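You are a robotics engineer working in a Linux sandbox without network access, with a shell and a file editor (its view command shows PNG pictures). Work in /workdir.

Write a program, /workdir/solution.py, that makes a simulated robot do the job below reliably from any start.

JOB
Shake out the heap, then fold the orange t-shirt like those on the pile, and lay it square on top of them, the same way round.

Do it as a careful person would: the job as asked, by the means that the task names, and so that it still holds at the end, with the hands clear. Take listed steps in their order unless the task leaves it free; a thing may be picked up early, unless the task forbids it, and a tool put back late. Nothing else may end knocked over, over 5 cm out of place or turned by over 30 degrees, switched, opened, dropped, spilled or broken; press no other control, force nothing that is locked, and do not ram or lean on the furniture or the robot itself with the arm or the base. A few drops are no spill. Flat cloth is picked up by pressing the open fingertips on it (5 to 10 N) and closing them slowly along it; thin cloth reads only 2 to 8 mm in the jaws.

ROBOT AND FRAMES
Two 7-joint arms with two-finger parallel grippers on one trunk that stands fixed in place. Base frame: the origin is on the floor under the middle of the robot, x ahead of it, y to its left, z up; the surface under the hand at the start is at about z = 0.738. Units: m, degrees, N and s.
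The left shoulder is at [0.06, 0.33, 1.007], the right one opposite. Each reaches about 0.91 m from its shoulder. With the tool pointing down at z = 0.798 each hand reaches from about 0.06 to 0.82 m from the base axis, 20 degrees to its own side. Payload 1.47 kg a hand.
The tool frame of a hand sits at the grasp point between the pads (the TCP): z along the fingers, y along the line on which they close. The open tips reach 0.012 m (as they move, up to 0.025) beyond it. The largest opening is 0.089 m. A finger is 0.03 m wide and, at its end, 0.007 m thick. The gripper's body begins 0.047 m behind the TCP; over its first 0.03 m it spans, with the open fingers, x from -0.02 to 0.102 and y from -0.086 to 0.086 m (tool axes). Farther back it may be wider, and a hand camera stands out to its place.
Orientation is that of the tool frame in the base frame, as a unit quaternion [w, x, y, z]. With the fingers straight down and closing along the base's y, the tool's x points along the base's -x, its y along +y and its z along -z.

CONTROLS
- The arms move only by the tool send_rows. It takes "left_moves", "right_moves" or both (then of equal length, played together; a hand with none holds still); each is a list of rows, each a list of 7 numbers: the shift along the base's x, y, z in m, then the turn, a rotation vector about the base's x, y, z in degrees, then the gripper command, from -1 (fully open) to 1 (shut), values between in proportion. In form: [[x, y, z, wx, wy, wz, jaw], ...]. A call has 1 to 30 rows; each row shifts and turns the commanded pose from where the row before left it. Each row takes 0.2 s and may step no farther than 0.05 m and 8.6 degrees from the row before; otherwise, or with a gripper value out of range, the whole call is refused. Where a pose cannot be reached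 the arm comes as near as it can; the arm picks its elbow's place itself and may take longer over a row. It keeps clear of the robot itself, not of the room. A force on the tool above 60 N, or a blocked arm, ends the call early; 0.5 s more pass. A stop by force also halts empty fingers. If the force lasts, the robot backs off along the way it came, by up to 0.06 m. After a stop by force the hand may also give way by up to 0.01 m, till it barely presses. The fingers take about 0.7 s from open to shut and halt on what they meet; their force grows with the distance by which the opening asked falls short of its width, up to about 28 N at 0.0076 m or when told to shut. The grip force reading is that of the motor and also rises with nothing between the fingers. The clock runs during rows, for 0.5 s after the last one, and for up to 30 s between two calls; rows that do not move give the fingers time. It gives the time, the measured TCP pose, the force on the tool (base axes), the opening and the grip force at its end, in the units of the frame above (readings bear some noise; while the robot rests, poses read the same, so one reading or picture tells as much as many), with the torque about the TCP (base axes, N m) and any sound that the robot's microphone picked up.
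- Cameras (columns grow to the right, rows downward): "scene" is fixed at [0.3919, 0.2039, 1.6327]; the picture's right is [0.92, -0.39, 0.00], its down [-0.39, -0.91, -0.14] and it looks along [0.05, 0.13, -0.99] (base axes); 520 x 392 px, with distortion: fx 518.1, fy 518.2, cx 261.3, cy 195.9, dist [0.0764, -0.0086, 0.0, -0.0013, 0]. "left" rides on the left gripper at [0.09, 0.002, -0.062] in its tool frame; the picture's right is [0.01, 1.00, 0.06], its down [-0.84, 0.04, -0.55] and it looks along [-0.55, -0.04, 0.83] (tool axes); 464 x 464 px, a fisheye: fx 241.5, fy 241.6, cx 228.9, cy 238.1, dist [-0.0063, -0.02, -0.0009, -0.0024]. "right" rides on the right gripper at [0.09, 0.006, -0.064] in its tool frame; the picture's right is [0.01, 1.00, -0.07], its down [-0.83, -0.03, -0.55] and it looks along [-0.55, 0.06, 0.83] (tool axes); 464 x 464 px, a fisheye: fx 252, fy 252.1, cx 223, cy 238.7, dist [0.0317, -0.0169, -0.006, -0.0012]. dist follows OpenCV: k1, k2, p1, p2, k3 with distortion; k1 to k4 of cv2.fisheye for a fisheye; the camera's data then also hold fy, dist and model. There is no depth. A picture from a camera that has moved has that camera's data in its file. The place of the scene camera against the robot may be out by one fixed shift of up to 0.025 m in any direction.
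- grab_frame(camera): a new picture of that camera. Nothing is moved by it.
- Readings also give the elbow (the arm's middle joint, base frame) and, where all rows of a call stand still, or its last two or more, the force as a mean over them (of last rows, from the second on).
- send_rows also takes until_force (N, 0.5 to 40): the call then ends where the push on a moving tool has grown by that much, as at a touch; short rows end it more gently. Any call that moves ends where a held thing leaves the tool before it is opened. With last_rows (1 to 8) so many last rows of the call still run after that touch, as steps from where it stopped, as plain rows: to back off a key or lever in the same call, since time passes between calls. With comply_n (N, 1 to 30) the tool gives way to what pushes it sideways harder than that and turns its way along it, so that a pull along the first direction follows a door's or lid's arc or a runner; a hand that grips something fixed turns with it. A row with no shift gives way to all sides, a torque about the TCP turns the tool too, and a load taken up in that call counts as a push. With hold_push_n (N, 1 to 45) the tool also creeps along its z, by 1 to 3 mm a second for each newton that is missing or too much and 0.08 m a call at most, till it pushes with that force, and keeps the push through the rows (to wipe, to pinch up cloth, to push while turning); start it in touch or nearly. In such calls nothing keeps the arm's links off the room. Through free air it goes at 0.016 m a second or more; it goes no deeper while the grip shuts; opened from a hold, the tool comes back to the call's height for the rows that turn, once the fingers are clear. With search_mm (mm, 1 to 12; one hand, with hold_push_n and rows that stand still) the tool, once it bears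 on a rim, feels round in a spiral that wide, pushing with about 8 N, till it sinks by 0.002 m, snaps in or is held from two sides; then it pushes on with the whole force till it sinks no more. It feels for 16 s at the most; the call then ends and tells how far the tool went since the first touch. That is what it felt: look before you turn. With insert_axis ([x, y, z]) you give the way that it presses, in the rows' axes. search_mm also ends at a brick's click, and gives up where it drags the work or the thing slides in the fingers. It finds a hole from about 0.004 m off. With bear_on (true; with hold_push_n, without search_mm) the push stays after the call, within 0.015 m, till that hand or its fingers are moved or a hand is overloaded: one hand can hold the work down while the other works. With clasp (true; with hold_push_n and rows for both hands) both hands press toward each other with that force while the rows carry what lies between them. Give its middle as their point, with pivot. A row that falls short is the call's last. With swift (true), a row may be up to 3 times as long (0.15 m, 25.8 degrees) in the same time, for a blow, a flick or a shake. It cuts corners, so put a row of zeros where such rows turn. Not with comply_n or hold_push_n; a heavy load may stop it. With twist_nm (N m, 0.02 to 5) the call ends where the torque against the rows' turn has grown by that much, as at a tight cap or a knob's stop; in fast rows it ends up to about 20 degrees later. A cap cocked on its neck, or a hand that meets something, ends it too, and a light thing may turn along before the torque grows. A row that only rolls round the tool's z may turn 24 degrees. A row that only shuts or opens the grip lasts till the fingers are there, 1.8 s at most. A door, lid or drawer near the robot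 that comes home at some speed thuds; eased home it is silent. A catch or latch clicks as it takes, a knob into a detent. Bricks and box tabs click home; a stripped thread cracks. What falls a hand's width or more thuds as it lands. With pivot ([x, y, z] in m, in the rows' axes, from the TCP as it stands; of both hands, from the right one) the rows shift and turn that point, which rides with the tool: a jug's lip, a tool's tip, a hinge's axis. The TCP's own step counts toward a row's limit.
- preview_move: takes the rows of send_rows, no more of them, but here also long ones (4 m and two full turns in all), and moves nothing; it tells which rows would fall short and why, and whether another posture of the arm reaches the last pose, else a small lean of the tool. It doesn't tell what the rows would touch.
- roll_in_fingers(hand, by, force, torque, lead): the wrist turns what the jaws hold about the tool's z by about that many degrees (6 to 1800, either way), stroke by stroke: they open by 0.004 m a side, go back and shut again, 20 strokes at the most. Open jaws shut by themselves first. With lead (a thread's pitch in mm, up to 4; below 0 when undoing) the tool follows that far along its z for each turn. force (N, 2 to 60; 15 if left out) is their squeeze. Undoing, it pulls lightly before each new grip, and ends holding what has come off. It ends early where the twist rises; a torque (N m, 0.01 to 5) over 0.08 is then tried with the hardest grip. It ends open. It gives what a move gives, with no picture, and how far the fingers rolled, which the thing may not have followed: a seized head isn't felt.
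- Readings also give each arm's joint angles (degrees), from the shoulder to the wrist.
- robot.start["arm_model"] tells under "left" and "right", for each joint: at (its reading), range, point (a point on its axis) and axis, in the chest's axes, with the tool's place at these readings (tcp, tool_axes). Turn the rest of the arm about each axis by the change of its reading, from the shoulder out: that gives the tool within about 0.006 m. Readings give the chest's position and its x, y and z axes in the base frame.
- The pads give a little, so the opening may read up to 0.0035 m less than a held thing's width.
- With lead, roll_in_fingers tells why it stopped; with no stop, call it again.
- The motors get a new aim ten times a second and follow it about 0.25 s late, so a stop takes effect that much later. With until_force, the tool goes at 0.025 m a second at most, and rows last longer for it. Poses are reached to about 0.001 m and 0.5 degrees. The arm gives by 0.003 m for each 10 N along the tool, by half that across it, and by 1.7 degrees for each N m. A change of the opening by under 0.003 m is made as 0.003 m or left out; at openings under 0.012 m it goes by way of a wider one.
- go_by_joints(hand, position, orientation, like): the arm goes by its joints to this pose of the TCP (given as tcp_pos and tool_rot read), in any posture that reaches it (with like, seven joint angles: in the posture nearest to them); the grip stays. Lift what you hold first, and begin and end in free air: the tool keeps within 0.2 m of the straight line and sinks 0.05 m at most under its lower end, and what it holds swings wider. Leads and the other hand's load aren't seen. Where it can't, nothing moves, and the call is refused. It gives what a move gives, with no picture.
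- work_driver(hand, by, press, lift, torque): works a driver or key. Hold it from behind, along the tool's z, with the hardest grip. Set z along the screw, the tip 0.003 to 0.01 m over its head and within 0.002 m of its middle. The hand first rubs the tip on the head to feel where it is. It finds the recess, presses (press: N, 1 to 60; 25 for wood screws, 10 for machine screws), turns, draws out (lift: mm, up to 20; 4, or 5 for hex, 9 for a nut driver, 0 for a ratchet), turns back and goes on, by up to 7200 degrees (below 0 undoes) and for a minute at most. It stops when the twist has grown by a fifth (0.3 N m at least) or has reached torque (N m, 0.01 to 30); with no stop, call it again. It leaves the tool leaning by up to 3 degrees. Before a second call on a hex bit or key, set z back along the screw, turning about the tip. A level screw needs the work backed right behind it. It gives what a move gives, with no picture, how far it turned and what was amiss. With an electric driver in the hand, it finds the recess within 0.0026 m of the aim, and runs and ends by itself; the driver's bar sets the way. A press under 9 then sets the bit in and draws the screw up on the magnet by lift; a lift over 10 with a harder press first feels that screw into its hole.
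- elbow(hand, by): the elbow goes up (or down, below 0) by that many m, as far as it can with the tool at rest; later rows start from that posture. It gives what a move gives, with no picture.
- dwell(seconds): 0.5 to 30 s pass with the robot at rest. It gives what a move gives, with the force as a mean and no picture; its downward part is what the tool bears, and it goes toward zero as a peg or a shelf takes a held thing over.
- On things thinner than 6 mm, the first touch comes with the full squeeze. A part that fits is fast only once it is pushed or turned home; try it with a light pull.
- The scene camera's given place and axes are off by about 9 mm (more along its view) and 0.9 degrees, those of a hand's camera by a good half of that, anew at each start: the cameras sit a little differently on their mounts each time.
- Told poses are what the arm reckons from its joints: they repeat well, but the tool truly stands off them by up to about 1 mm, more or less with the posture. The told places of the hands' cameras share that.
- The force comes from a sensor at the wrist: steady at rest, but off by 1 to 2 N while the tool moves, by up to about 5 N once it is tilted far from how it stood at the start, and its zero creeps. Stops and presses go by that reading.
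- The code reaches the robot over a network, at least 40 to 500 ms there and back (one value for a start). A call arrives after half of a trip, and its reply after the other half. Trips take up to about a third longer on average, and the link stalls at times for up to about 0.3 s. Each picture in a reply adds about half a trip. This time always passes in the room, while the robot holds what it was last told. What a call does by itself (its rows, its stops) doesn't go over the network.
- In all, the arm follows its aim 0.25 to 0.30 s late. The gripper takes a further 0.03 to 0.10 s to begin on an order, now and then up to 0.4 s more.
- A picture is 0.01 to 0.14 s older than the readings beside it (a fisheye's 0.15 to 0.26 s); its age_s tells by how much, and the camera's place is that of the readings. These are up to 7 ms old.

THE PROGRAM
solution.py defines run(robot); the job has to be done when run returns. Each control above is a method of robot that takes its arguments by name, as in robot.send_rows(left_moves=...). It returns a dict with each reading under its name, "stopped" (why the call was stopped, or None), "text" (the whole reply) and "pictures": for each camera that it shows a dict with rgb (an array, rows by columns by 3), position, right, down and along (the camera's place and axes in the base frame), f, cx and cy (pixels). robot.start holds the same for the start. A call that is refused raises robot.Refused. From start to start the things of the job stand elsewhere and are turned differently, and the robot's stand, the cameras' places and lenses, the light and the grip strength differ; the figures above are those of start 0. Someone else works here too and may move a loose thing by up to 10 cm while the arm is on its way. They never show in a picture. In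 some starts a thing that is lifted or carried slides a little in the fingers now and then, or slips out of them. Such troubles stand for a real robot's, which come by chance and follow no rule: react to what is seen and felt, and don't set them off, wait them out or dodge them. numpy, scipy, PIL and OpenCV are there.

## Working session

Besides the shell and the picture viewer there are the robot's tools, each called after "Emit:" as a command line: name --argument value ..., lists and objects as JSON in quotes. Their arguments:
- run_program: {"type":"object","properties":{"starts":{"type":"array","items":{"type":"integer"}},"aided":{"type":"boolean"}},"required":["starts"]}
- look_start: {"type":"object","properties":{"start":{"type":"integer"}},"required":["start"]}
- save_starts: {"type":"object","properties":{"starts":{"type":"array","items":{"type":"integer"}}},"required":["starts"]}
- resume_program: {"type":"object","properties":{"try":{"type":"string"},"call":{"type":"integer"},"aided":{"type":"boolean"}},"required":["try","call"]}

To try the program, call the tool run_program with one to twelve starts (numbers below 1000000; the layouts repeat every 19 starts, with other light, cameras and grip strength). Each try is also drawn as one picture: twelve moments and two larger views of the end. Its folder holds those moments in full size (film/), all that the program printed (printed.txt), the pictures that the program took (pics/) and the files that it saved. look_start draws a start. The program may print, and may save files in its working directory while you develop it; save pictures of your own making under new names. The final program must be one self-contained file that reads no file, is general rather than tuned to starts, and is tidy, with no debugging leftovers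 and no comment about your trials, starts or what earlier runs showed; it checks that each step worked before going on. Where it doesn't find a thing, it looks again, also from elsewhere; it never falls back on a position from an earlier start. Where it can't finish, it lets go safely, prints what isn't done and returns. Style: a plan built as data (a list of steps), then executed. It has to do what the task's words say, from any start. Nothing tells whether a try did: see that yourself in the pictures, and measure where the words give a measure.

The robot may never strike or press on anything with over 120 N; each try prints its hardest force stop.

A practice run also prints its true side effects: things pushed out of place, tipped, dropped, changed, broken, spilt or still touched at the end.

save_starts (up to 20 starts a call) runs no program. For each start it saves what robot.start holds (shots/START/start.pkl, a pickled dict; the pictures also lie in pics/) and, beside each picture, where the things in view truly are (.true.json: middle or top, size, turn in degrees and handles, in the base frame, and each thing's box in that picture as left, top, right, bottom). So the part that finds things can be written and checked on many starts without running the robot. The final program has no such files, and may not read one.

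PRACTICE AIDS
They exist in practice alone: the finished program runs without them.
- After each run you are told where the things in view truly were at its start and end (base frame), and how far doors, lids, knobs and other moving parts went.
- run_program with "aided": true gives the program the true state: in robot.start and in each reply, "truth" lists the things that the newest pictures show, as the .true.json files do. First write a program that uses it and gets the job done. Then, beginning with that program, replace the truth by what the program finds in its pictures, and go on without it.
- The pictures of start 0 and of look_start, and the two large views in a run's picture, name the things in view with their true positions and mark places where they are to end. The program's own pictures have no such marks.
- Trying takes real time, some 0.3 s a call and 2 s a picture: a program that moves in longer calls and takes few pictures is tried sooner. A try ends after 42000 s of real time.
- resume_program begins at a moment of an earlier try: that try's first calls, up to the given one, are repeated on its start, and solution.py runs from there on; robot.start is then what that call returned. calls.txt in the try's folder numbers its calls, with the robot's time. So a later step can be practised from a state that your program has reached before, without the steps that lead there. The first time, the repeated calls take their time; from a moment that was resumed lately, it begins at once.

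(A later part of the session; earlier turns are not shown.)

```bash
cd /workdir && sed -n '/^fold_hem/,$p' runs/011_start40/log.txt | cut -c1-330
```

```text
fold_hem (0.00806232547403278, -0.3702902614475107) (-0.002285027956580453, -0.06722611658940461)
[173] fold_hem/turn_over/pinch real 1 t=338.8  l:[0.674, 0.4385, 0.919] F[-0.1, 0.5, 1.5] w0.0669 q[31, 51, -65, 78, 45, 79, 54]
[174] fold_hem/turn_over/pinch real 5 t=340.4  l:[0.6743, 0.4366, 0.7944] F[-0.2, -0.3, 0.0] w0.0669 q[30, 59, -59, 84, 53, 66, 50]
[175] fold_hem/turn_over/pinch real 20 t=342.5 stopped in row 4 (left hand): the force on the tool changed by as much as was asked; the c l:[0.6749, 0.4357, 0.7759] F[-1.0, 0.1, 2.5] w0.0673 q[29, 60, -57, 84, 53, 65, 50]
[176] fold_hem/turn_over/pinch real 27 t=344.6  l:[0.6432, 0.4379, 0.7809] F[1.6, 0.2, 6.8] w0.0061 q[34, 56, -58, 95, 54, 61, 46]
[177] fold_hem/turn_over/carry real 40 t=347.3  l:[0.3227, 0.4401, 0.802] F[1.5, 0.6, 0.4] w0.0061 q[107, 33, -126, 171, 76, 40, 2]
[178] fold_hem/turn_over real 7
[179] fold_hem/turn_over/carry real 28 t=350.7  l:[0.285, 0.444, 0.8997] F[0.8, 0.5, 0.6] w0.0279 q[109, 65, -149, 173, 52, 69, 13]
[180] fold_hem/folded_packet/look/shoot real 2 t=353.7  l:[0.4195, 0.5488, 1.2807] F[0.2, 0.1, 0.3] w0.0279 q[111, 6, -150, 71, 10, 106, -35]
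[181] fold_hem/folded_packet/look/shoot real 1
CHECK packet [0.3807 0.4383] 176.387 [0.1685 0.2217] 0.989
[182] measure_pile/shoot_pile/shoot real 2 t=356.6  l:[0.3857, 0.11, 1.0237] F[-0.1, 0.0, 0.1] w0.0279 q[134, 43, -120, 122, 36, 85, -32]
[183] measure_pile/shoot_pile/shoot real 1
[184] measure_pile/spot_pile/shoot real 1 t=358.9  l:[0.4204, 0.2005, 1.2799] F[0.5, 0.4, 0.2] w0.0279 q[116, 31, -132, 79, 28, 111, -5]
[185] measure_pile/spot_pile/shoot real 1
[186] measure_pile/spot_pile/shoot real 1 t=361.4  l:[0.4197, 0.5503, 1.2799] F[0.5, 0.4, 0.6] w0.0279 q[108, 6, -147, 71, 10, 106, -36]
[187] measure_pile/spot_pile/shoot real 1
[188] measure_pile/spot_pile/shoot real 2 t=364.9  l:[0.3709, 0.0503, 1.2502] F[0.5, 0.1, 0.4] w0.0279 q[117, 44, -127, 77, 41, 115, 8]
[189] measure_pile/spot_pile/shoot real 1
[190] measure_pile/spot_pile/shoot real 2 t=367.8  l:[0.4197, 0.7501, 1.2807] F[0.6, 0.1, 0.9] w0.0279 q[101, -12, -146, 59, 0, 90, -48]
[191] measure_pile/spot_pile/shoot real 1
TROUBLE look at the pile again : the pile was not found
[192] let_go real 2 t=371.1  l:[0.4208, 0.7497, 1.3835] F[1.1, 1.0, -0.1] w0.05 q[93, -4, -143, 60, 6, 78, -50] r:[0.4897, 0.1171, 0.9789] F[-1.0, 2.0, 0.4] w0.0496 q[147, -47, -99, 121, 25, 13, -86]
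[193] let_go/park real 2 t=373.9  l:[0.4188, 0.5519, 1.2802] F[1.0, 0.4, 0.2] w0.05 q[97, 6, -138, 71, 11, 106, -37] r:[0.3613, -0.3989, 1.0508] F[0.5, 0.0, -0.4] w0.0496 q[31, -41, -31, 132, -20, 85, 9]
[194] let_go/park/straighten real 2 t=377.6  l:[0.4197, 0.5519, 1.2799] F[0.5, 0.1, 0.6] w0.05 q[-20, -4, -14, 71, 5, 106, -32]
[195] measure_pile/shoot_pile/shoot real 2 t=380.5  l:[0.3867, 0.1089, 1.0249] F[-0.1, -0.1, 0.1] w0.05 q[-1, -19, 31, 124, 10, 73, -9]
[196] measure_pile/shoot_pile/shoot real 1
pile [0.4349 0.0758] 28.3885 [0.1797 0.21  ] 0.7842 table 0.7499
[197] lay_on_pile/folded_packet/look/shoot real 1 t=383.2  l:[0.4196, 0.5505, 1.2795] F[0.3, 0.2, 0.2] w0.05 q[-24, -5, -10, 71, 5, 106, -32]
[198] lay_on_pile/folded_packet/look/shoot real 1
CHECK packet [0.3811 0.4382] 176.387 [0.168  0.2215] 0.9888
[199] lay_on_pile real 1
   TRUTH packet open 0.25 own [[0.3, 0.425, 0.786], [0.307, 0.442, 0.76], [0.383, 0.485, 0.761], [0.388, 0.377, 0.762]] neck [0.276, 0.45, 0.751] top 0.813 size None
[200] lay_on_pile/park real 1 t=386.2  l:[0.4206, 0.5495, 1.2806] F[0.3, 0.3, 0.3] w0.05 q[-24, -4, -10, 70, 5, 106, -32] r:[0.3606, -0.4, 1.0505] F[0.5, -0.1, -0.4] w0.0496 q[31, -41, -31, 132, -20, 85, 9]
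[201] lay_on_pile/pinch real 1 t=387.9  l:[0.2906, 0.4933, 0.9248] F[0.1, -0.2, 0.8] w0.0699 q[-40, -28, -1, 149, 8, 67, 41]
[202] lay_on_pile/pinch real 1 t=390.1  r:[0.2845, 0.3943, 0.9266] F[0.4, 0.6, 0.7] w0.0695 q[76, 41, -5, 78, 20, 32, -28]
[203] lay_on_pile/pinch real 12 t=392.3  l:[0.2914, 0.4933, 0.8027] F[0.0, -0.2, 0.6] w0.0699 q[-38, -11, -2, 159, 12, 42, 36] r:[0.2843, 0.3942, 0.8043] F[-0.5, 0.6, -0.3] w0.0695 q[72, 51, 1, 80, 23, 18, -34]
[204] lay_on_pile/pinch real 29 t=394.8 stopped in row 4 (left hand): the force on the tool changed by as much as was asked; the c l:[0.2904, 0.4943, 0.7743] F[-0.3, 0.3, 3.3] w0.0699 q[-37, -5, -2, 160, 15, 35, 34]
[205] lay_on_pile/pinch real 34 t=397.3 stopped in row 4 (right hand): the force on the tool changed by as much as was asked; the  r:[0.2836, 0.3955, 0.7773] F[-0.7, 0.8, 1.6] w0.0699 q[72, 54, 2, 79, 22, 16, -34]
[206] lay_on_pile/pinch real 34 t=399.3  l:[0.3253, 0.4939, 0.7804] F[-2.4, 0.9, 8.7] w0.0055 q[-35, -2, -1, 154, 16, 36, 38] r:[0.3174, 0.3955, 0.7821] F[-2.4, 1.4, 7.8] w0.0061 q[68, 56, 3, 75, 22, 19, -37]
[207] lay_on_pile real 8
[208] lay_on_pile/take_along/carry real 89 t=405.0  l:[0.3024, 0.0681, 1.0071] F[3.1, -4.6, -0.2] w0.0044 q[-10, -48, 42, 141, 40, 71, 126] r:[0.3582, -0.034, 1.0045] F[-2.3, 5.6, 0.8] w0.0047 q[38, -13, -2, 126, 17, 65, -88]
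[209] lay_on_pile real 4
   TRUTH carried open 0.08 own [[0.342, 0.021, 0.995], [0.338, 0.007, 0.976], [0.319, 0.062, 0.907], [0.358, -0.032, 0.9]] neck [0.325, 0.014, 0.989] top 1.005 size None
[210] lay_on_pile/take_along/carry real 41 t=408.2  l:[0.463, 0.1566, 0.8288] F[2.3, -5.0, 1.1] w0.0044 q[-44, 6, 64, 143, 6, 26, 134] r:[0.5192, 0.0537, 0.8281] F[-2.9, 4.9, 2.2] w0.0047 q[38, 32, -4, 97, 23, 51, -98]
[211] lay_on_pile real 7
   TRUTH laid open 0.2 own [[0.504, 0.107, 0.82], [0.499, 0.094, 0.8], [0.426, 0.12, 0.798], [0.463, 0.027, 0.813]] neck [0.487, 0.103, 0.811] top 0.837 size None
[212] lay_on_pile/carry real 30 t=411.6  l:[0.4976, 0.1814, 0.9178] F[0.5, 0.2, 0.6] w0.0283 q[-48, -7, 62, 131, 21, 46, 120] r:[0.5596, 0.0683, 0.9153] F[0.4, 0.6, 0.4] w0.0279 q[36, 35, -4, 78, 19, 67, -93]
[213] lay_on_pile/park real 2 t=414.3  l:[0.4199, 0.55, 1.2802] F[0.2, 0.0, 0.3] w0.0283 q[-37, -4, 1, 70, 6, 106, -33] r:[0.3596, -0.4002, 1.0506] F[0.4, 0.1, -0.4] w0.0279 q[13, -36, -19, 133, -12, 81, -1]
[214] check_pile/shoot_pile/shoot real 2 t=417.2  l:[0.3613, 0.1261, 1.1249] F[-0.3, 0.0, 0.4] w0.0283 q[-20, -29, 38, 111, 18, 93, -18]
[215] check_pile/shoot_pile/shoot real 1
   TRUTH final open 0.24 own [[0.53, 0.119, 0.805], [0.512, 0.101, 0.808], [0.423, 0.116, 0.8], [0.459, 0.022, 0.811]] neck [0.531, 0.121, 0.809] top 0.831 size None
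CHECK final [0.0156 0.0119] [-0.0035 -0.0041] 77.12 [ 0.0045 -0.0331]
[216] check_pile/shoot real 1 t=420.1  l:[0.4828, 0.3518, 0.8438] F[0.9, -0.2, 2.3] w0.0283 q[-27, 29, 0, 112, 44, 87, -149]
[217] check_pile/shoot real 1
[218] check_pile/park real 2 t=423.4  l:[0.4215, 0.5498, 1.279] F[0.3, 0.2, 0.4] w0.0283 q[-27, -4, -7, 70, 6, 106, -32] r:[0.3598, -0.4, 1.0512] F[0.4, 0.0, -0.4] w0.0279 q[13, -36, -19, 133, -11, 82, -1]
```

```bash
cd /workdir && for d in $(ls -d runs/009_* runs/010_* runs/011_* | sort -V); do a=$(grep -E "^\[[0-9]+\] lay_on_pile/(pinch|take_along)" $d/log.txt | grep -oE "w0\.00[0-9]*" | tr '\n' ' '); [ -n "$a" ] && echo ${d#runs/} $a $(grep -oE "'inset': [0-9.]+" $d/log.txt | head -1) $(grep "CHECK packet" $d/log.txt | tail -1 | cut -d']' -f2-) $(grep "CHECK final" $d/log.txt | cut -c12-); done; cat dev/t_near.py
```

```text
009_start16 w0.0045 w0.0045 w0.004 w0.004
009_start20 w0.0059 w0.0037 w0.0059 w0.0037 w0.0047 w0.0031 w0.0047 w0.0031
009_start22 w0.0064 w0.0064 w0.0061 w0.0049
010_start27 w0.0023 w0.0023 w0.0023 w0.0023 w0.0023 w0.0023 w0.0023 w0.0023 'inset': 0.025
010_start28 w0.0019 w0.0031 w0.0019 w0.0031 w0.0019 w0.0028 w0.0019 w0.0031 'inset': 0.025
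010_start29 w0.0029 w0.0029 w0.0016 w0.0029 w0.0016 w0.0029 w0.0029 'inset': 0.025
010_start30 w0.004 w0.0036 w0.004 w0.0036 w0.0033 w0.0033 w0.0033 w0.0033 'inset': 0.035
010_start32 w0.0056 w0.0031 w0.0056 w0.0031 w0.0025 w0.0028 w0.0025 w0.0028 'inset': 0.035
010_start33 w0.0043 w0.004 w0.0043 w0.004 w0.0029 w0.0036 w0.0029 w0.0036 'inset': 0.035
010_start35 w0.0044 w0.0044 w0.0044 w0.0044 w0.0041 w0.0041 w0.0041 w0.0041 'inset': 0.035
011_start36 w0.0049 w0.0049 w0.0049 w0.0049 w0.0035 w0.0041 w0.0041 w0.0043 'inset': 0.042 163.3142 [0.1612 0.2175] 0.993 [-0.0028 0.0029] [0.0154 0.015 ] 73.48 [-0.0167 -0.0472]
011_start37 w0.0044 w0.0048 w0.0044 w0.004 w0.0044 w0.004 w0.0044 w0.004 'inset': 0.042 172.2152 [0.1803 0.2131] 0.9581 [0.0181 0.0033] [-0.0004 -0.0018] 72.8 [ 0.0013 -0.0395]
011_start38 w0.0036 w0.004 w0.0036 w0.0036 w0.0036 w0.0036 'inset': 0.042 168.374 [0.1662 0.2188] 0.9791 [0. 0.014] [ 0.0193 -0.0042] 88.04 [-0.0127 -0.0236]
011_start40 w0.0055 w0.0061 w0.0044 w0.0047 w0.0044 w0.0047 'inset': 0.052 176.387 [0.168 0.2215] 0.9888 [0.0156 0.0119] [-0.0035 -0.0041] 77.12 [ 0.0045 -0.0331]
011_start42 w0.0055 w0.0025 w0.0051 w0.0025 w0.0047 w0.0025 w0.0047 w0.0025 'inset': 0.042 -178.3517 [0.1698 0.2097] 0.9917 [0.0256 0.0014] [0.0471 0.0423] 10.88 [-0.0398 -0.0913]
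011_start45 w0.0074 w0.0066 w0.0062 w0.0062 w0.0062 w0.0062 'inset': 0.052 -177.1611 [0.1609 0.2015] 0.9838 [-0.0033 0.0165] [ 0.0178 -0.0112] 71.24 [-0.017 -0.0257]
011_start46 w0.0051 w0.0072 w0.004 w0.0072 w0.0036 w0.0061 w0.0036 w0.0061 'inset': 0.052 180.8997 [0.1776 0.2128] 0.9832 [0.01 0.0066] [0.0126 0.0087] 81.56 [-0.0011 -0.0534]
011_start47 w0.0057 w0.0053 w0.0046 w0.0053 w0.0042 w0.0046 w0.0042 w0.0046 'inset': 0.052 175.0367 [0.1707 0.2159] 0.9714 [0.0127 0.0104] [-0.0028 0.0024] 78.84 [ 0.0128 -0.0476]
import re,glob,sys,numpy as np,pickle
sys.path.insert(0,'/workdir/dev')
from mock import Arm
np.set_printoptions(precision=3,suppress=True,linewidth=200)
st=pickle.load(open('shots/0/start.pkl','rb')); A={h[0]:Arm(st['arm_model'][h]) for h in('left','right')}
out=[]
for f in sorted(sum([glob.glob(f'runs/{r}_start*/log.txt') for r in sys.argv[1:]],[])):
    q={}
    for l in open(f):
        m=re.findall(r' ([lr]):\[[^q]*q(\[[^]]*\])',l)
        for h,v in m: q[h]=np.radians(eval(v))
        if len(q)<2 or 'r' not in dict(m): continue
        P={}
        for h in q:
            p,R,pts,_=A[h].fk(q[h]); P[h]=(p,R,pts)
        p,R,pts=P['r']; wr=p-0.247*R[:,2]
        out.append((np.hypot(*(wr[:2]-[0.06,0.33])),f[5:16],l.split()[1][-24:],'BLOCK' if 'near the other' in l else 'meet' if 'meet the' in l else '',p,wr,'camdir',round(np.degrees(np.arctan2(R[1,0],R[0,0]))),'cam',p+R@[0.1,0,-0.075]))
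for o in sorted(out,key=lambda o:o[0])[:14]+[o for o in sorted(out,key=lambda o:o[0])[14:] if o[3]]: print(round(o[0],3),*o[1:])
print(); 
for o in sorted(out,key=lambda o:np.hypot(*(o[-1][:2]-[0.06,0.33])))[:5]: print(round(o[0],3),*o[1:])
```

```bash
cd /workdir && python dev/ends.py 011 1.05 42 45 46 47
```

```text
(no output)
```

View /tmp/m.png

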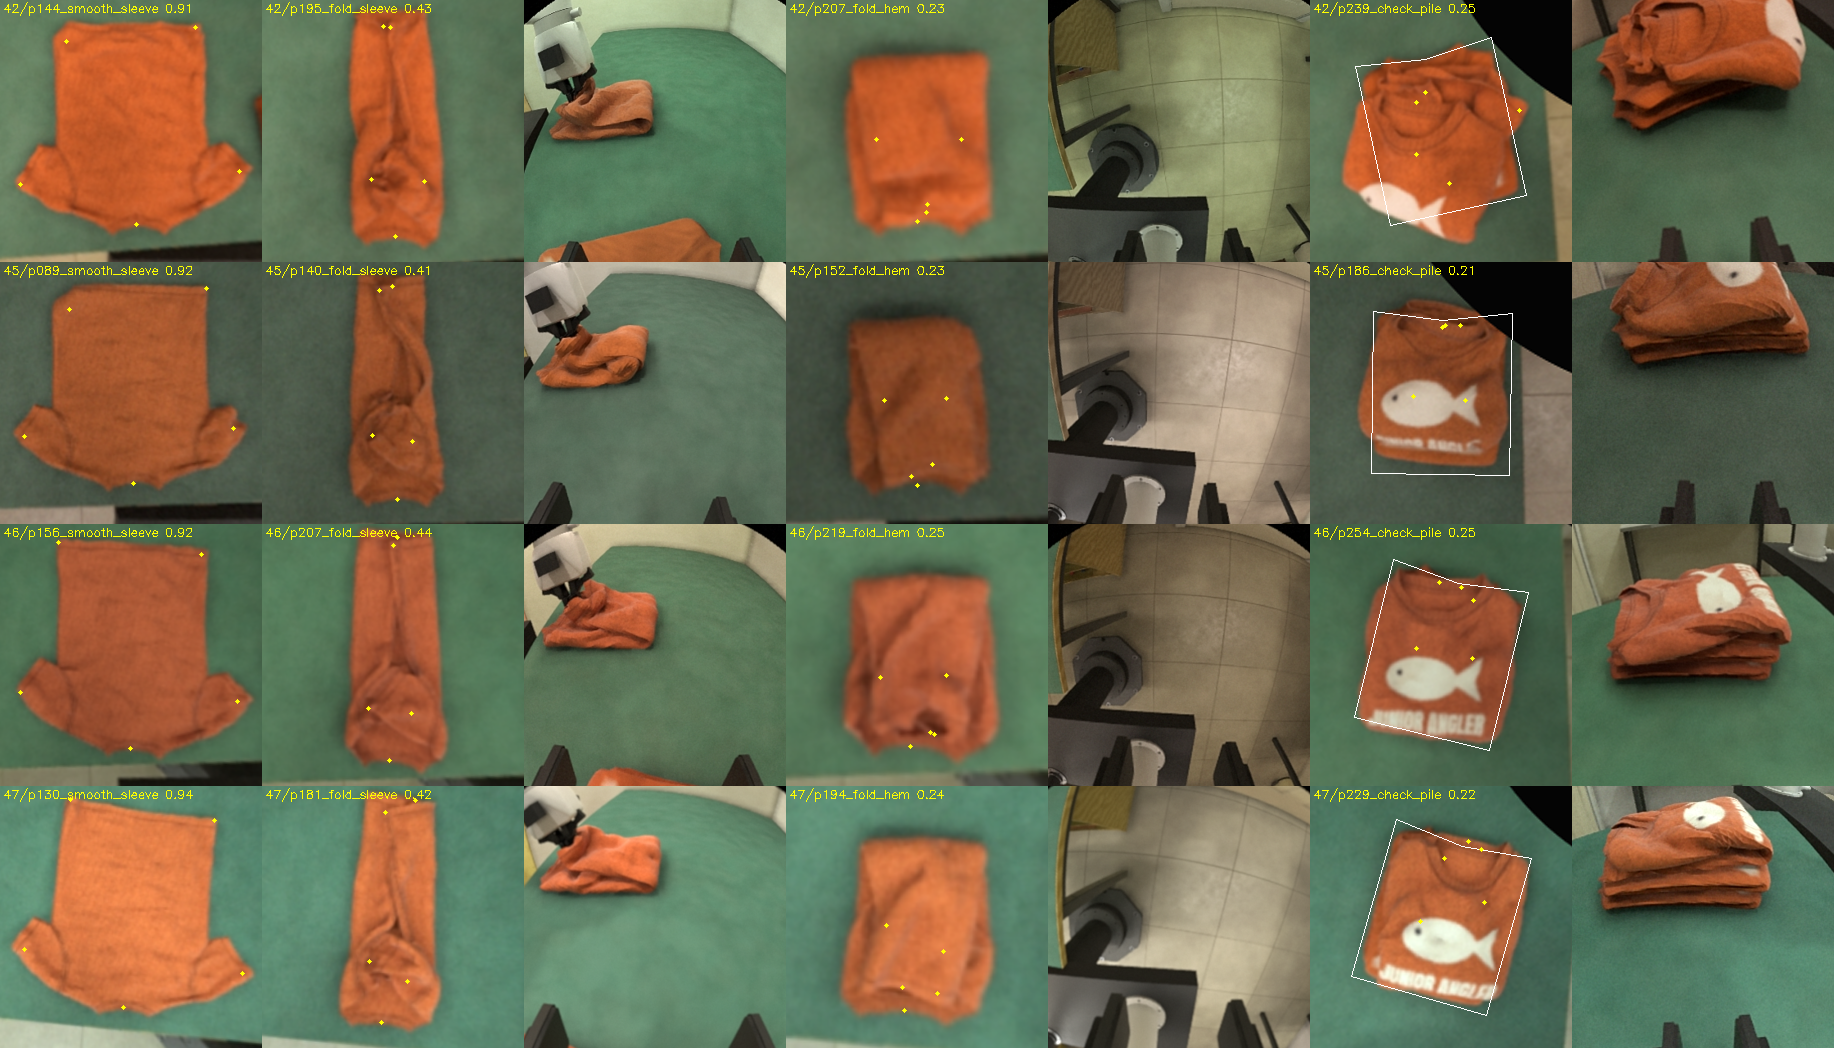

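```bash
cd /workdir && python dev/t_near.py 009 010 011; grep -h "near the other\|meet the" runs/0{09,10,11}_start*/log.txt | cut -c1-420; sed -n 1,40p dev/mock.py | cut -c1-220
```

```text
0.105 010_start29 spread/shake_open/carry  [0.274 0.339 0.828] [0.16  0.298 1.043] camdir 80 cam [0.256 0.421 0.919]
0.108 011_start46 spread/shake_open/carry meet [0.256 0.294 0.791] [0.149 0.268 1.012] camdir 89 cam [0.226 0.385 0.87 ]
0.109 011_start40 spread/shake_open/carry  [0.263 0.287 0.844] [0.162 0.292 1.07 ] camdir 85 cam [0.242 0.388 0.915]
0.109 010_start27 spread/shake_open/carry meet [0.273 0.312 0.79 ] [0.169 0.323 1.014] camdir 79 cam [0.26  0.413 0.862]
0.11 011_start47 spread/shake_open/carry  [0.263 0.304 0.869] [0.156 0.276 1.09 ] camdir 83 cam [0.242 0.394 0.955]
0.11 011_start46 spread/shake_open/carry meet [0.258 0.291 0.81 ] [0.152 0.269 1.031] camdir 88 cam [0.229 0.384 0.889]
0.111 011_start40 spread/shake_open/carry  [0.268 0.284 0.887] [0.164 0.291 1.111] camdir 86 cam [0.244 0.386 0.955]
0.112 011_start39 spread/shake_open/carry meet [0.278 0.362 0.789] [0.17  0.313 1.005] camdir 86 cam [0.251 0.444 0.879]
0.112 010_start27 spread/shake_open/carry  [0.279 0.314 0.829] [0.172 0.324 1.052] camdir 79 cam [0.265 0.415 0.901]
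0.115 011_start47 spread/shake_open/carry  [0.268 0.309 0.875] [0.164 0.281 1.097] camdir 90 cam [0.236 0.4   0.955]
0.116 010_start29 spread/shake_open/carry meet [0.288 0.335 0.788] [0.17  0.296 1.001] camdir 79 cam [0.271 0.418 0.881]
0.116 011_start47 spread/shake_open/carry  [0.269 0.306 0.828] [0.164 0.28  1.05 ] camdir 89 cam [0.239 0.397 0.908]
0.118 010_start33 spread/shake_open/carry BLOCK [0.274 0.293 0.784] [0.168 0.284 1.007] camdir 83 cam [0.253 0.39  0.861]
0.121 011_start41 spread/shake_open/carry meet [0.256 0.272 0.78 ] [0.151 0.251 1.003] camdir 90 cam [0.223 0.365 0.857]
0.124 011_start42 spread/shake_open/carry BLOCK [0.254 0.266 0.779] [0.15  0.245 1.002] camdir 94 cam [0.216 0.359 0.853]
0.124 011_start36 spread/shake_open/carry meet [0.293 0.35  0.775] [0.183 0.351 0.996] camdir 76 cam [0.283 0.447 0.854]
0.129 011_start45 spread/shake_open/carry BLOCK [0.271 0.27  0.778] [0.17  0.264 1.004] camdir 91 cam [0.238 0.368 0.848]
0.131 011_start42 spread/shake_open/carry meet [0.273 0.267 0.78 ] [0.167 0.254 1.002] camdir 89 cam [0.242 0.363 0.853]
0.15 011_start38 spread/shake_open/carry BLOCK [0.317 0.311 0.782] [0.209 0.31  1.004] camdir 77 cam [0.307 0.407 0.861]
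0.163 010_start34 spread/shake_open/carry BLOCK [0.236 0.376 0.8  ] [0.215 0.281 1.027] camdir 77 cam [0.251 0.436 0.909]
0.181 010_start30 spread/shake_open/carry BLOCK [0.244 0.354 0.79 ] [0.241 0.33  1.035] camdir 82 cam [0.257 0.446 0.874]
0.186 011_start37 spread/shake_open/carry BLOCK [0.311 0.262 0.789] [0.205 0.213 1.007] camdir 88 cam [0.281 0.345 0.879]
0.221 010_start34 spread/shake_open/pinch meet [0.29  0.309 0.918] [0.277 0.293 1.164] camdir 47 cam [0.353 0.377 1.001]
0.223 009_start15 spread/shake_open/pinch meet [0.291 0.313 0.918] [0.279 0.291 1.164] camdir 51 cam [0.349 0.384 1.003]
0.258 010_start32 lay_on_pile/pinch meet [0.253 0.251 0.928] [0.238 0.144 1.15 ] camdir 66 cam [0.286 0.302 1.038]
0.304 010_start29 let_go meet [0.387 0.364 0.886] [0.36  0.284 1.118] camdir 113 cam [0.342 0.429 0.983]
0.309 010_start29 let_go/park meet [0.393 0.338 0.996] [0.357 0.243 1.221] camdir 110 cam [0.35  0.398 1.097]

0.226 011_start39 spread/shake_open/carry  [0.279 0.271 0.889] [0.279 0.273 1.136] camdir 132 cam [0.212 0.346 0.963]
0.124 011_start42 spread/shake_open/carry  [0.256 0.267 0.779] [0.149 0.245 1.001] camdir 94 cam [0.216 0.359 0.853]
0.124 011_start42 spread/shake_open/carry BLOCK [0.254 0.266 0.779] [0.15  0.245 1.002] camdir 94 cam [0.216 0.359 0.853]
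0.227 011_start45 spread/shake_open/carry  [0.277 0.275 0.888] [0.279 0.271 1.135] camdir 125 cam [0.22  0.355 0.965]
0.128 011_start42 spread/let_go  [0.258 0.269 0.891] [0.155 0.243 1.114] camdir 93 cam [0.222 0.361 0.968]
[102] spread/shake_open/pinch real 2 t=195.0  r:[0.2894, 0.3143, 0.9195] F[0.3, 0.3, 0.3] w0.0304 q[78, 42, -12, 67, 8, 66, 15] EXTRA['right hand out of reach, approached as far as the arm can: row 6 (row 6: the arm would meet the other arm; short by 0.021 m and 2.0 degrees)']
[99] spread/shake_open/carry real 96 t=211.8  l:[0.315, 0.6334, 0.7888] F[0.2, -0.5, -0.5] w0.0277 q[-4, 8, -52, 147, 62, 32, -32] r:[0.2756, 0.3129, 0.7871] F[-0.1, 0.0, -0.2] w0.0277 q[73, 52, 9, 72, -38, 60, 20] EXTRA['right hand out of reach, approached as far as the arm can: row 29 (row 29: the arm would meet the other arm; short by 0.016 m and 0.0 degrees)']
[80] spread/shake_open/carry real 109 t=163.0  l:[0.34, 0.608, 0.7868] F[-0.2, -0.3, -0.1] w0.0281 q[3, 8, -54, 148, 64, 32, -30] r:[0.2777, 0.3374, 0.7858] F[0.1, -0.1, 0.0] w0.0284 q[78, 49, -2, 81, -39, 40, 30] EXTRA['right hand out of reach, approached as far as the arm can: row 29 (row 29: the arm would meet the other arm; short by 0.009 m and 0.0 degrees)']
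[180] let_go real 63 t=316.9  r:[0.3867, 0.3628, 0.8888] F[0.3, 0.1, -0.2] w0.0029 q[40, 63, 51, 56, -49, 58, -28] EXTRA['right hand out of reach, approached as far as the arm can: row 21 (row 21: the arm would meet the other arm; short by 0.03 m and 2.0 degrees)']
[182] let_go/park real 13 t=319.8  l:[0.2586, 0.0972, 1.1393] F[-0.1, 0.1, -0.4] w0.05 q[-8, -51, 28, 124, 31, 95, 124] r:[0.3862, 0.3398, 0.9965] F[-0.2, -0.1, 0.1] w0.05 q[32, 52, 58, 63, -48, 61, -24] EXTRA['left hand out of reach, approached as far as the arm can: row 1 (row 1: the arm would meet the other arm; short by 0.076 m and 15.0 degrees)', 'right hand out of reach, approached as far as the arm can: row 1 
[110] spread/shake_open/carry real 140 t=216.0 stopped in row 27 (left hand): the arm was blocked (arm near the other arm); the commanded l:[0.3066, 0.6634, 0.7897] F[0.2, 0.9, -0.1] w0.0284 q[-37, 9, -16, 141, 5, 31, 24] r:[0.2493, 0.3546, 0.789] F[-1.3, 0.7, 0.5] w0.0284 q[66, 57, 15, 63, -14, 56, -1] EXTRA['stops so far: 1']
[178] lay_on_pile/pinch real 2 t=304.3  r:[0.2519, 0.251, 0.9265] F[-0.1, -0.2, 0.1] w0.0529 q[41, 17, 31, 115, -7, 25, 7] EXTRA['right hand out of reach, approached as far as the arm can: row 5 (row 5: the arm would meet the other arm; short by 0.006 m and 1.0 degrees)']
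[79] spread/shake_open/carry real 113 t=167.4 stopped in row 29 (left hand): the arm was blocked (arm near the other arm); the commanded l:[0.3009, 0.573, 0.7834] F[0.8, -0.4, 0.4] w0.0284 q[9, -8, -58, 161, 60, 16, -24] r:[0.2742, 0.2917, 0.7827] F[-2.6, -1.0, 1.0] w0.0277 q[75, 45, 3, 86, -37, 47, 20] EXTRA['left hand out of reach, approached as far as the arm can: row 29 (row 29: the arm would meet the other arm; 
[48] spread/shake_open/pinch real 2 t=80.7  r:[0.2885, 0.3115, 0.9203] F[-0.5, -0.5, -0.3] w0.0403 q[67, 42, 6, 66, -6, 68, 26] EXTRA['right hand out of reach, approached as far as the arm can: row 6 (row 6: the arm would meet the other arm; short by 0.024 m and 2.0 degrees)', 'the right wrist leant on something, up to 27 N']
[70] spread/shake_open/carry real 110 t=128.8 stopped in row 30 (left hand): the arm was blocked (arm near the other arm); the commanded l:[0.324, 0.6705, 0.7976] F[1.3, 0.4, 1.8] w0.0279 q[-42, 10, -10, 137, 4, 32, 20] r:[0.2438, 0.3725, 0.801] F[-0.7, 1.9, 3.8] w0.0275 q[64, 49, 15, 83, -20, 27, 11] EXTRA['stops so far: 1']
[83] spread/shake_open/carry real 113 t=164.1  l:[0.3571, 0.6591, 0.781] F[-0.5, -0.2, 0.1] w0.0275 q[-10, 18, -45, 137, 66, 40, -34] r:[0.2858, 0.3534, 0.7797] F[0.0, -0.1, -0.1] w0.0284 q[69, 63, 18, 57, -48, 64, 25] EXTRA['right hand out of reach, approached as far as the arm can: row 26 (row 26: the arm would meet the other arm; short by 0.009 m and 0.0 degrees)']
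[58] spread/shake_open/carry real 106 t=114.5 stopped in row 30 (left hand): the arm was blocked (arm near the other arm); the commanded l:[0.342, 0.5722, 0.7863] F[0.6, 0.2, -0.3] w0.0281 q[-45, 0, 3, 155, 68, 19, -22] r:[0.3156, 0.2592, 0.7861] F[-0.1, 0.6, 0.0] w0.0284 q[78, 37, -9, 103, -37, 25, 18] EXTRA['stops so far: 1']
[150] spread/shake_open/carry real 76 t=319.3 stopped in row 28 (left hand): the arm was blocked (arm near the other arm); the commanded l:[0.3996, 0.61, 0.7847] F[-0.1, 0.3, 0.7] w0.0276 q[-27, 11, -17, 141, 62, 28, -23] r:[0.3161, 0.31, 0.7848] F[-2.8, 1.1, 1.3] w0.0281 q[80, 52, -8, 75, -25, 49, 16] EXTRA['stops so far: 1']
[82] spread/shake_open/carry real 97 t=179.2  l:[0.3342, 0.6537, 0.7921] F[0.8, -1.0, 0.6] w0.028 q[-2, 15, -55, 140, 64, 40, -25] r:[0.2743, 0.3617, 0.7901] F[-0.1, 0.7, 0.0] w0.028 q[72, 53, 8, 74, -44, 43, 23] EXTRA['right hand out of reach, approached as far as the arm can: row 26 (row 26: the arm would meet the other arm; short by 0.018 m and 0.0 degrees)']
[114] spread/shake_open/carry real 3 t=276.6  l:[0.2488, 0.5753, 0.7769] F[0.2, 0.3, 1.4] w0.0281 q[9, -36, -96, 167, -55, 13, 55] r:[0.2596, 0.2679, 0.7753] F[-0.4, -0.2, 0.2] w0.0276 q[71, 40, 8, 96, -45, 42, 21] EXTRA['right hand out of reach, approached as far as the arm can: row 1 (row 1: the arm would meet the other arm; short by 0.01 m and 0.0 degrees)']
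[60] spread/shake_open/carry real 5 t=120.1 stopped in row 1 (left hand): the arm was blocked (arm near the other arm); the commanded  l:[0.256, 0.5862, 0.7811] F[-0.8, -0.1, -0.5] w0.0279 q[7, -19, -70, 168, 29, 9, 0] r:[0.2568, 0.2687, 0.7811] F[-0.6, -0.7, -0.1] w0.0276 q[85, 39, -9, 99, -31, 36, 10] EXTRA['left hand out of reach, approached as far as the arm can: row 1 (row 1: the arm would meet the other arm; sh
[132] spread/shake_open/carry real 86 t=275.1  l:[0.2629, 0.5787, 0.7806] F[-0.5, -0.4, -0.5] w0.0279 q[-2, -12, -54, 165, 54, 13, -20] r:[0.2679, 0.2699, 0.7802] F[-1.1, -1.1, 0.1] w0.0279 q[87, 41, -13, 96, -26, 38, 9] EXTRA['left hand out of reach, approached as far as the arm can: row 29 (row 29: the arm would meet the other arm; short by 0.007 m and 0.0 degrees)', 'right hand out of reach, approached as far as t
[72] spread/shake_open/carry real 106 t=142.9 stopped in row 29 (left hand): the arm was blocked (arm near the other arm); the commanded l:[0.2778, 0.577, 0.7855] F[-0.1, 1.2, 0.4] w0.0285 q[8, -16, -64, 166, 40, 9, -6] r:[0.2763, 0.2708, 0.7842] F[-1.8, 1.0, -0.3] w0.0285 q[71, 42, 7, 92, -40, 46, 13] EXTRA['left hand out of reach, approached as far as the arm can: row 29 (row 29: the arm would meet the other arm; s
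[143] spread/shake_open/carry real 91 t=291.0  l:[0.2755, 0.6089, 0.7901] F[0.1, -0.2, 0.0] w0.0276 q[39, 20, -97, 155, 76, 43, -34] r:[0.258, 0.2928, 0.7886] F[-0.1, 0.4, 0.8] w0.0279 q[72, 42, 8, 91, -44, 44, 22] EXTRA['right hand out of reach, approached as far as the arm can: row 30 (row 30: the arm would meet the other arm; short by 0.009 m and 0.0 degrees)']
[144] spread/shake_open/carry real 1 t=292.6  l:[0.2757, 0.6087, 0.8009] F[-0.2, -0.2, 0.0] w0.0276 q[44, 23, -102, 155, 74, 46, -33] r:[0.2579, 0.2921, 0.8096] F[-0.1, 0.6, 0.8] w0.0279 q[72, 40, 8, 91, -42, 46, 20] EXTRA['left hand out of reach, approached as far as the arm can: row 1 (row 1: the arm would meet the other arm; short by 0.034 m and 0.0 degrees)', 'right hand out of reach, approached as far as the arm
"""kinematic stand-in: catches crashes, refusals, reach and joint limit trouble"""
import sys,pickle,glob,numpy as np,os,json
sys.path.insert(0,'/workdir/dev')
from scipy.spatial.transform import Rotation as Rot
def rot(a,t):
    K=np.array([[0,-a[2],a[1]],[a[2],0,-a[0]],[-a[1],a[0],0]]); return np.eye(3)+np.sin(t)*K+(1-np.cos(t))*K@K
class Arm:
    def __init__(s,m):
        s.at=np.radians(m['at']); s.rng=np.radians(m['range']); s.pt=np.array(m['point'])+[0,0,1.007]; s.ax=np.array(m['axis']); s.ax/=np.linalg.norm(s.ax,axis=1)[:,None]
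        s.tcp=np.array(m['tcp'])+[0,0,1.007]; s.R=Rot.from_matrix(np.array(m['tool_axes']).T).as_matrix(); s.q=s.at.copy()
    def fk(s,q):
        R=np.eye(3); t=np.zeros(3); pts=[];axs=[]
        for i in range(7):
            pts.append(R@s.pt[i]+t); axs.append(R@s.ax[i])
            Q=rot(s.ax[i],q[i]-s.at[i]); t=t+R@(s.pt[i]-Q@s.pt[i]); R=R@Q
        return R@s.tcp+t,R@s.R,np.array(pts),np.array(axs)
    def ik(s,p,R,it=25):
        q=s.q.copy()
        for _ in range(it):
            pp,RR,pts,axs=s.fk(q)
            e=np.r_[p-pp,0.3*Rot.from_matrix(R@RR.T).as_rotvec()]
            if np.linalg.norm(e)<1e-4: break
            J=np.vstack([np.cross(axs,pp-pts).T,0.3*axs.T])
            dq=J.T@np.linalg.solve(J@J.T+(1e-4+0.3*np.linalg.norm(e))*np.eye(6),e)
            q=np.clip(q+dq*min(1,0.3/np.abs(dq).max()),s.rng[:,0],s.rng[:,1])
        s.q=q; return np.linalg.norm(e)
class Mock:
    class Refused(Exception): pass
    def __init__(s,n,pics=None,out=sys.stdout):
        s.start=pickle.load(open(f'/workdir/shots/{n}/start.pkl','rb')); s.out=out
        s.truth=s.start['truth']=json.load(open(f'/workdir/shots/{n}/pics/000_scene.true.json'))['things']
        s.z0=min(c[2] for c in s.truth[0]['own_corners'])-0.001
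        s.arm={h:Arm(s.start['arm_model'][h]) for h in('left','right')}
        s.cmd={h:s.arm[h].fk(s.arm[h].q)[:2] for h in s.arm}; s.w={h:0.089 for h in s.arm}; s.t=0; s.pics=pics; s.n=0
    def reply(s,stopped=None):
        s.n+=1
        r=dict(stopped=stopped,text='',time_s=round(s.t,1),truth=s.truth,pictures={})
        for h,a in s.arm.items():
            p,R,pts,_=a.fk(a.q); q=Rot.from_matrix(R).as_quat()
            r.update({h+'_tcp_pos':np.round(p,4).tolist(),h+'_tool_rot':[q[3],*q[:3]],h+'_ft_force':[0,0,0],h+'_mean force':[0,0,0],h+'_grip_width':round(max(s.w[h],0.004),4),h+'_finger_force':27 if s.w[h]<0.004 else 0,h
```

```bash
cd /workdir && grep -H "leant\|touched\|struck\|thud" runs/0*_start*/log.txt | sed 's/log.txt:/ /' | cut -c1-520 | head -30; echo; grep -ho "EXTRA.*" runs/0{09,10,11}_start*/log.txt | sed 's/[0-9.]\+/N/g' | cut -c1-150 | sort | uniq -c | sort -rn | head -20; sed -n '/^\[46\]/,/^\[50\]/p' runs/010_start34/log.txt | cut -c1-300;  sed -n '/^\[101\]/,/^\[103\]/p' runs/009_start15/log.txt | cut -c1-300
```

```text
runs/004_start3/ send_rows release real 21 t=87.1 stop=stopped in row 3 (left hand): the arm was blocked (arm near the other  l:[0.7448, 0.4647, 0.9403] F[0.3, -0.3, -0.6] w0.0496 q[-42, 82, 108, 56, -96, 103, 24] r:[0.2591, 0.39, 1.0426] F[2.2, -1.1, -1.3] w0.05 q[72, 33, 4, 71, -4, 45, 67] ['the left upper arm leant on something, up to 4 N', 'stops so far: 1']
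runs/004_start7/ send_rows release real 25 t=84.0 stop= l:[0.7463, 0.4643, 1.0314] F[0.0, -0.1, 0.1] w0.0497 q[-41, 76, 114, 54, -99, 105, 23] r:[0.2587, 0.3618, 1.1343] F[-0.1, 0.4, -0.3] w0.0497 q[71, 28, 4, 65, -2, 57, 65] ['the left upper arm leant on something, up to 8 N']
runs/004_start7/ send_rows over real 49 t=95.6 stop= l:[0.7542, 0.4743, 0.8101] F[-0.2, 0.2, -0.1] w0.04 q[-41, 93, 105, 55, -103, 96, 24] ['the left forearm leant on something, up to 4 N']
runs/010_start34/ [48] spread/shake_open/pinch real 2 t=80.7  r:[0.2885, 0.3115, 0.9203] F[-0.5, -0.5, -0.3] w0.0403 q[67, 42, 6, 66, -6, 68, 26] EXTRA['right hand out of reach, approached as far as the arm can: row 6 (row 6: the arm would meet the other arm; short by 0.024 m and 2.0 degrees)', 'the right wrist leant on something, up to 27 N']
runs/010_start34/ [49] spread/shake_open/pinch real 13 t=82.9  l:[0.6337, 0.6451, 0.7886] F[-0.2, 0.1, 0.1] w0.0399 q[-31, 48, 3, 76, -2, 56, 7] r:[0.2864, 0.3365, 0.7871] F[0.1, -0.1, -0.1] w0.0403 q[68, 55, 6, 65, -7, 55, 28] EXTRA['the right wrist leant on something, up to 5 N']

   1076 EXTRA['stops so far: N']
      9 EXTRA['right hand out of reach, approached as far as the arm can: row N (row N: the arm would meet the other arm; short by N m and N degrees)']
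      6 EXTRA['left hand out of reach, approached as far as the arm can: row N (row N: the arm would meet the other arm; short by N m and N degrees)', 'right 
      1 EXTRA['the right wrist leant on something, up to N N']
      1 EXTRA['right hand out of reach, approached as far as the arm can: row N (row N: the arm would meet the other arm; short by N m and N degrees)', 'the r
[46] spread/look/shoot real 1
   TRUTH look open 0.74 own [[0.586, 0.346, 0.758], [0.653, 0.659, 0.752], [0.376, 0.807, 0.765], [0.296, 0.329, 0.759]] neck [0.412, 0.549, 0.756] top 0.77
STATE area 0.7994 fit (0.004198119465389404, array([0.4027, 0.5472, 1.3792, 1.5753, 0.0826, 0.0224, 0.0828, 0.0064]), -1) True
ACT Bs
berth [0.28 0.33] -10.0 far 0.385 span 0.4755 turn 38.2339
[47] spread/shake_open/pinch real 2 t=78.8  l:[0.6336, 0.6472, 0.9199] F[0.6, 0.0, 1.6] w0.0399 q[-24, 41, -8, 66, 6, 73, 4]
[48] spread/shake_open/pinch real 2 t=80.7  r:[0.2885, 0.3115, 0.9203] F[-0.5, -0.5, -0.3] w0.0403 q[67, 42, 6, 66, -6, 68, 26] EXTRA['right hand out of reach, approached as far as the arm can: row 6 (row 6: the arm would meet the other arm; short by 0.024 m and 2.0 degrees)', 'the right wrist leant
[49] spread/shake_open/pinch real 13 t=82.9  l:[0.6337, 0.6451, 0.7886] F[-0.2, 0.1, 0.1] w0.0399 q[-31, 48, 3, 76, -2, 56, 7] r:[0.2864, 0.3365, 0.7871] F[0.1, -0.1, -0.1] w0.0403 q[68, 55, 6, 65, -7, 55, 28] EXTRA['the right wrist leant on something, up to 5 N']
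[50] spread/shake_open/pinch real 20 t=84.4 stopped in row 4 (left hand): the force on the tool changed by as much as was asked; the c l:[0.634, 0.6454, 0.7768] F[0.2, 0.5, 1.6] w0.0399 q[-31, 49, 2, 76, -2, 55, 7]
[101] spread/shake_open/pinch real 1 t=192.3  l:[0.6157, 0.6916, 0.9223] F[-0.9, 0.2, 3.2] w0.0294 q[-24, 43, -15, 64, 11, 74, 0]
[102] spread/shake_open/pinch real 2 t=195.0  r:[0.2894, 0.3143, 0.9195] F[0.3, 0.3, 0.3] w0.0304 q[78, 42, -12, 67, 8, 66, 15] EXTRA['right hand out of reach, approached as far as the arm can: row 6 (row 6: the arm would meet the other arm; short by 0.021 m and 2.0 degrees)']
[103] spread/shake_open/pinch real 14 t=197.8  l:[0.6144, 0.6906, 0.7862] F[-0.3, -0.1, -0.3] w0.0294 q[-48, 52, 22, 74, -20, 58, 16] r:[0.2851, 0.3352, 0.7869] F[0.2, 0.6, 0.1] w0.0304 q[78, 55, -10, 67, 8, 53, 16]
```

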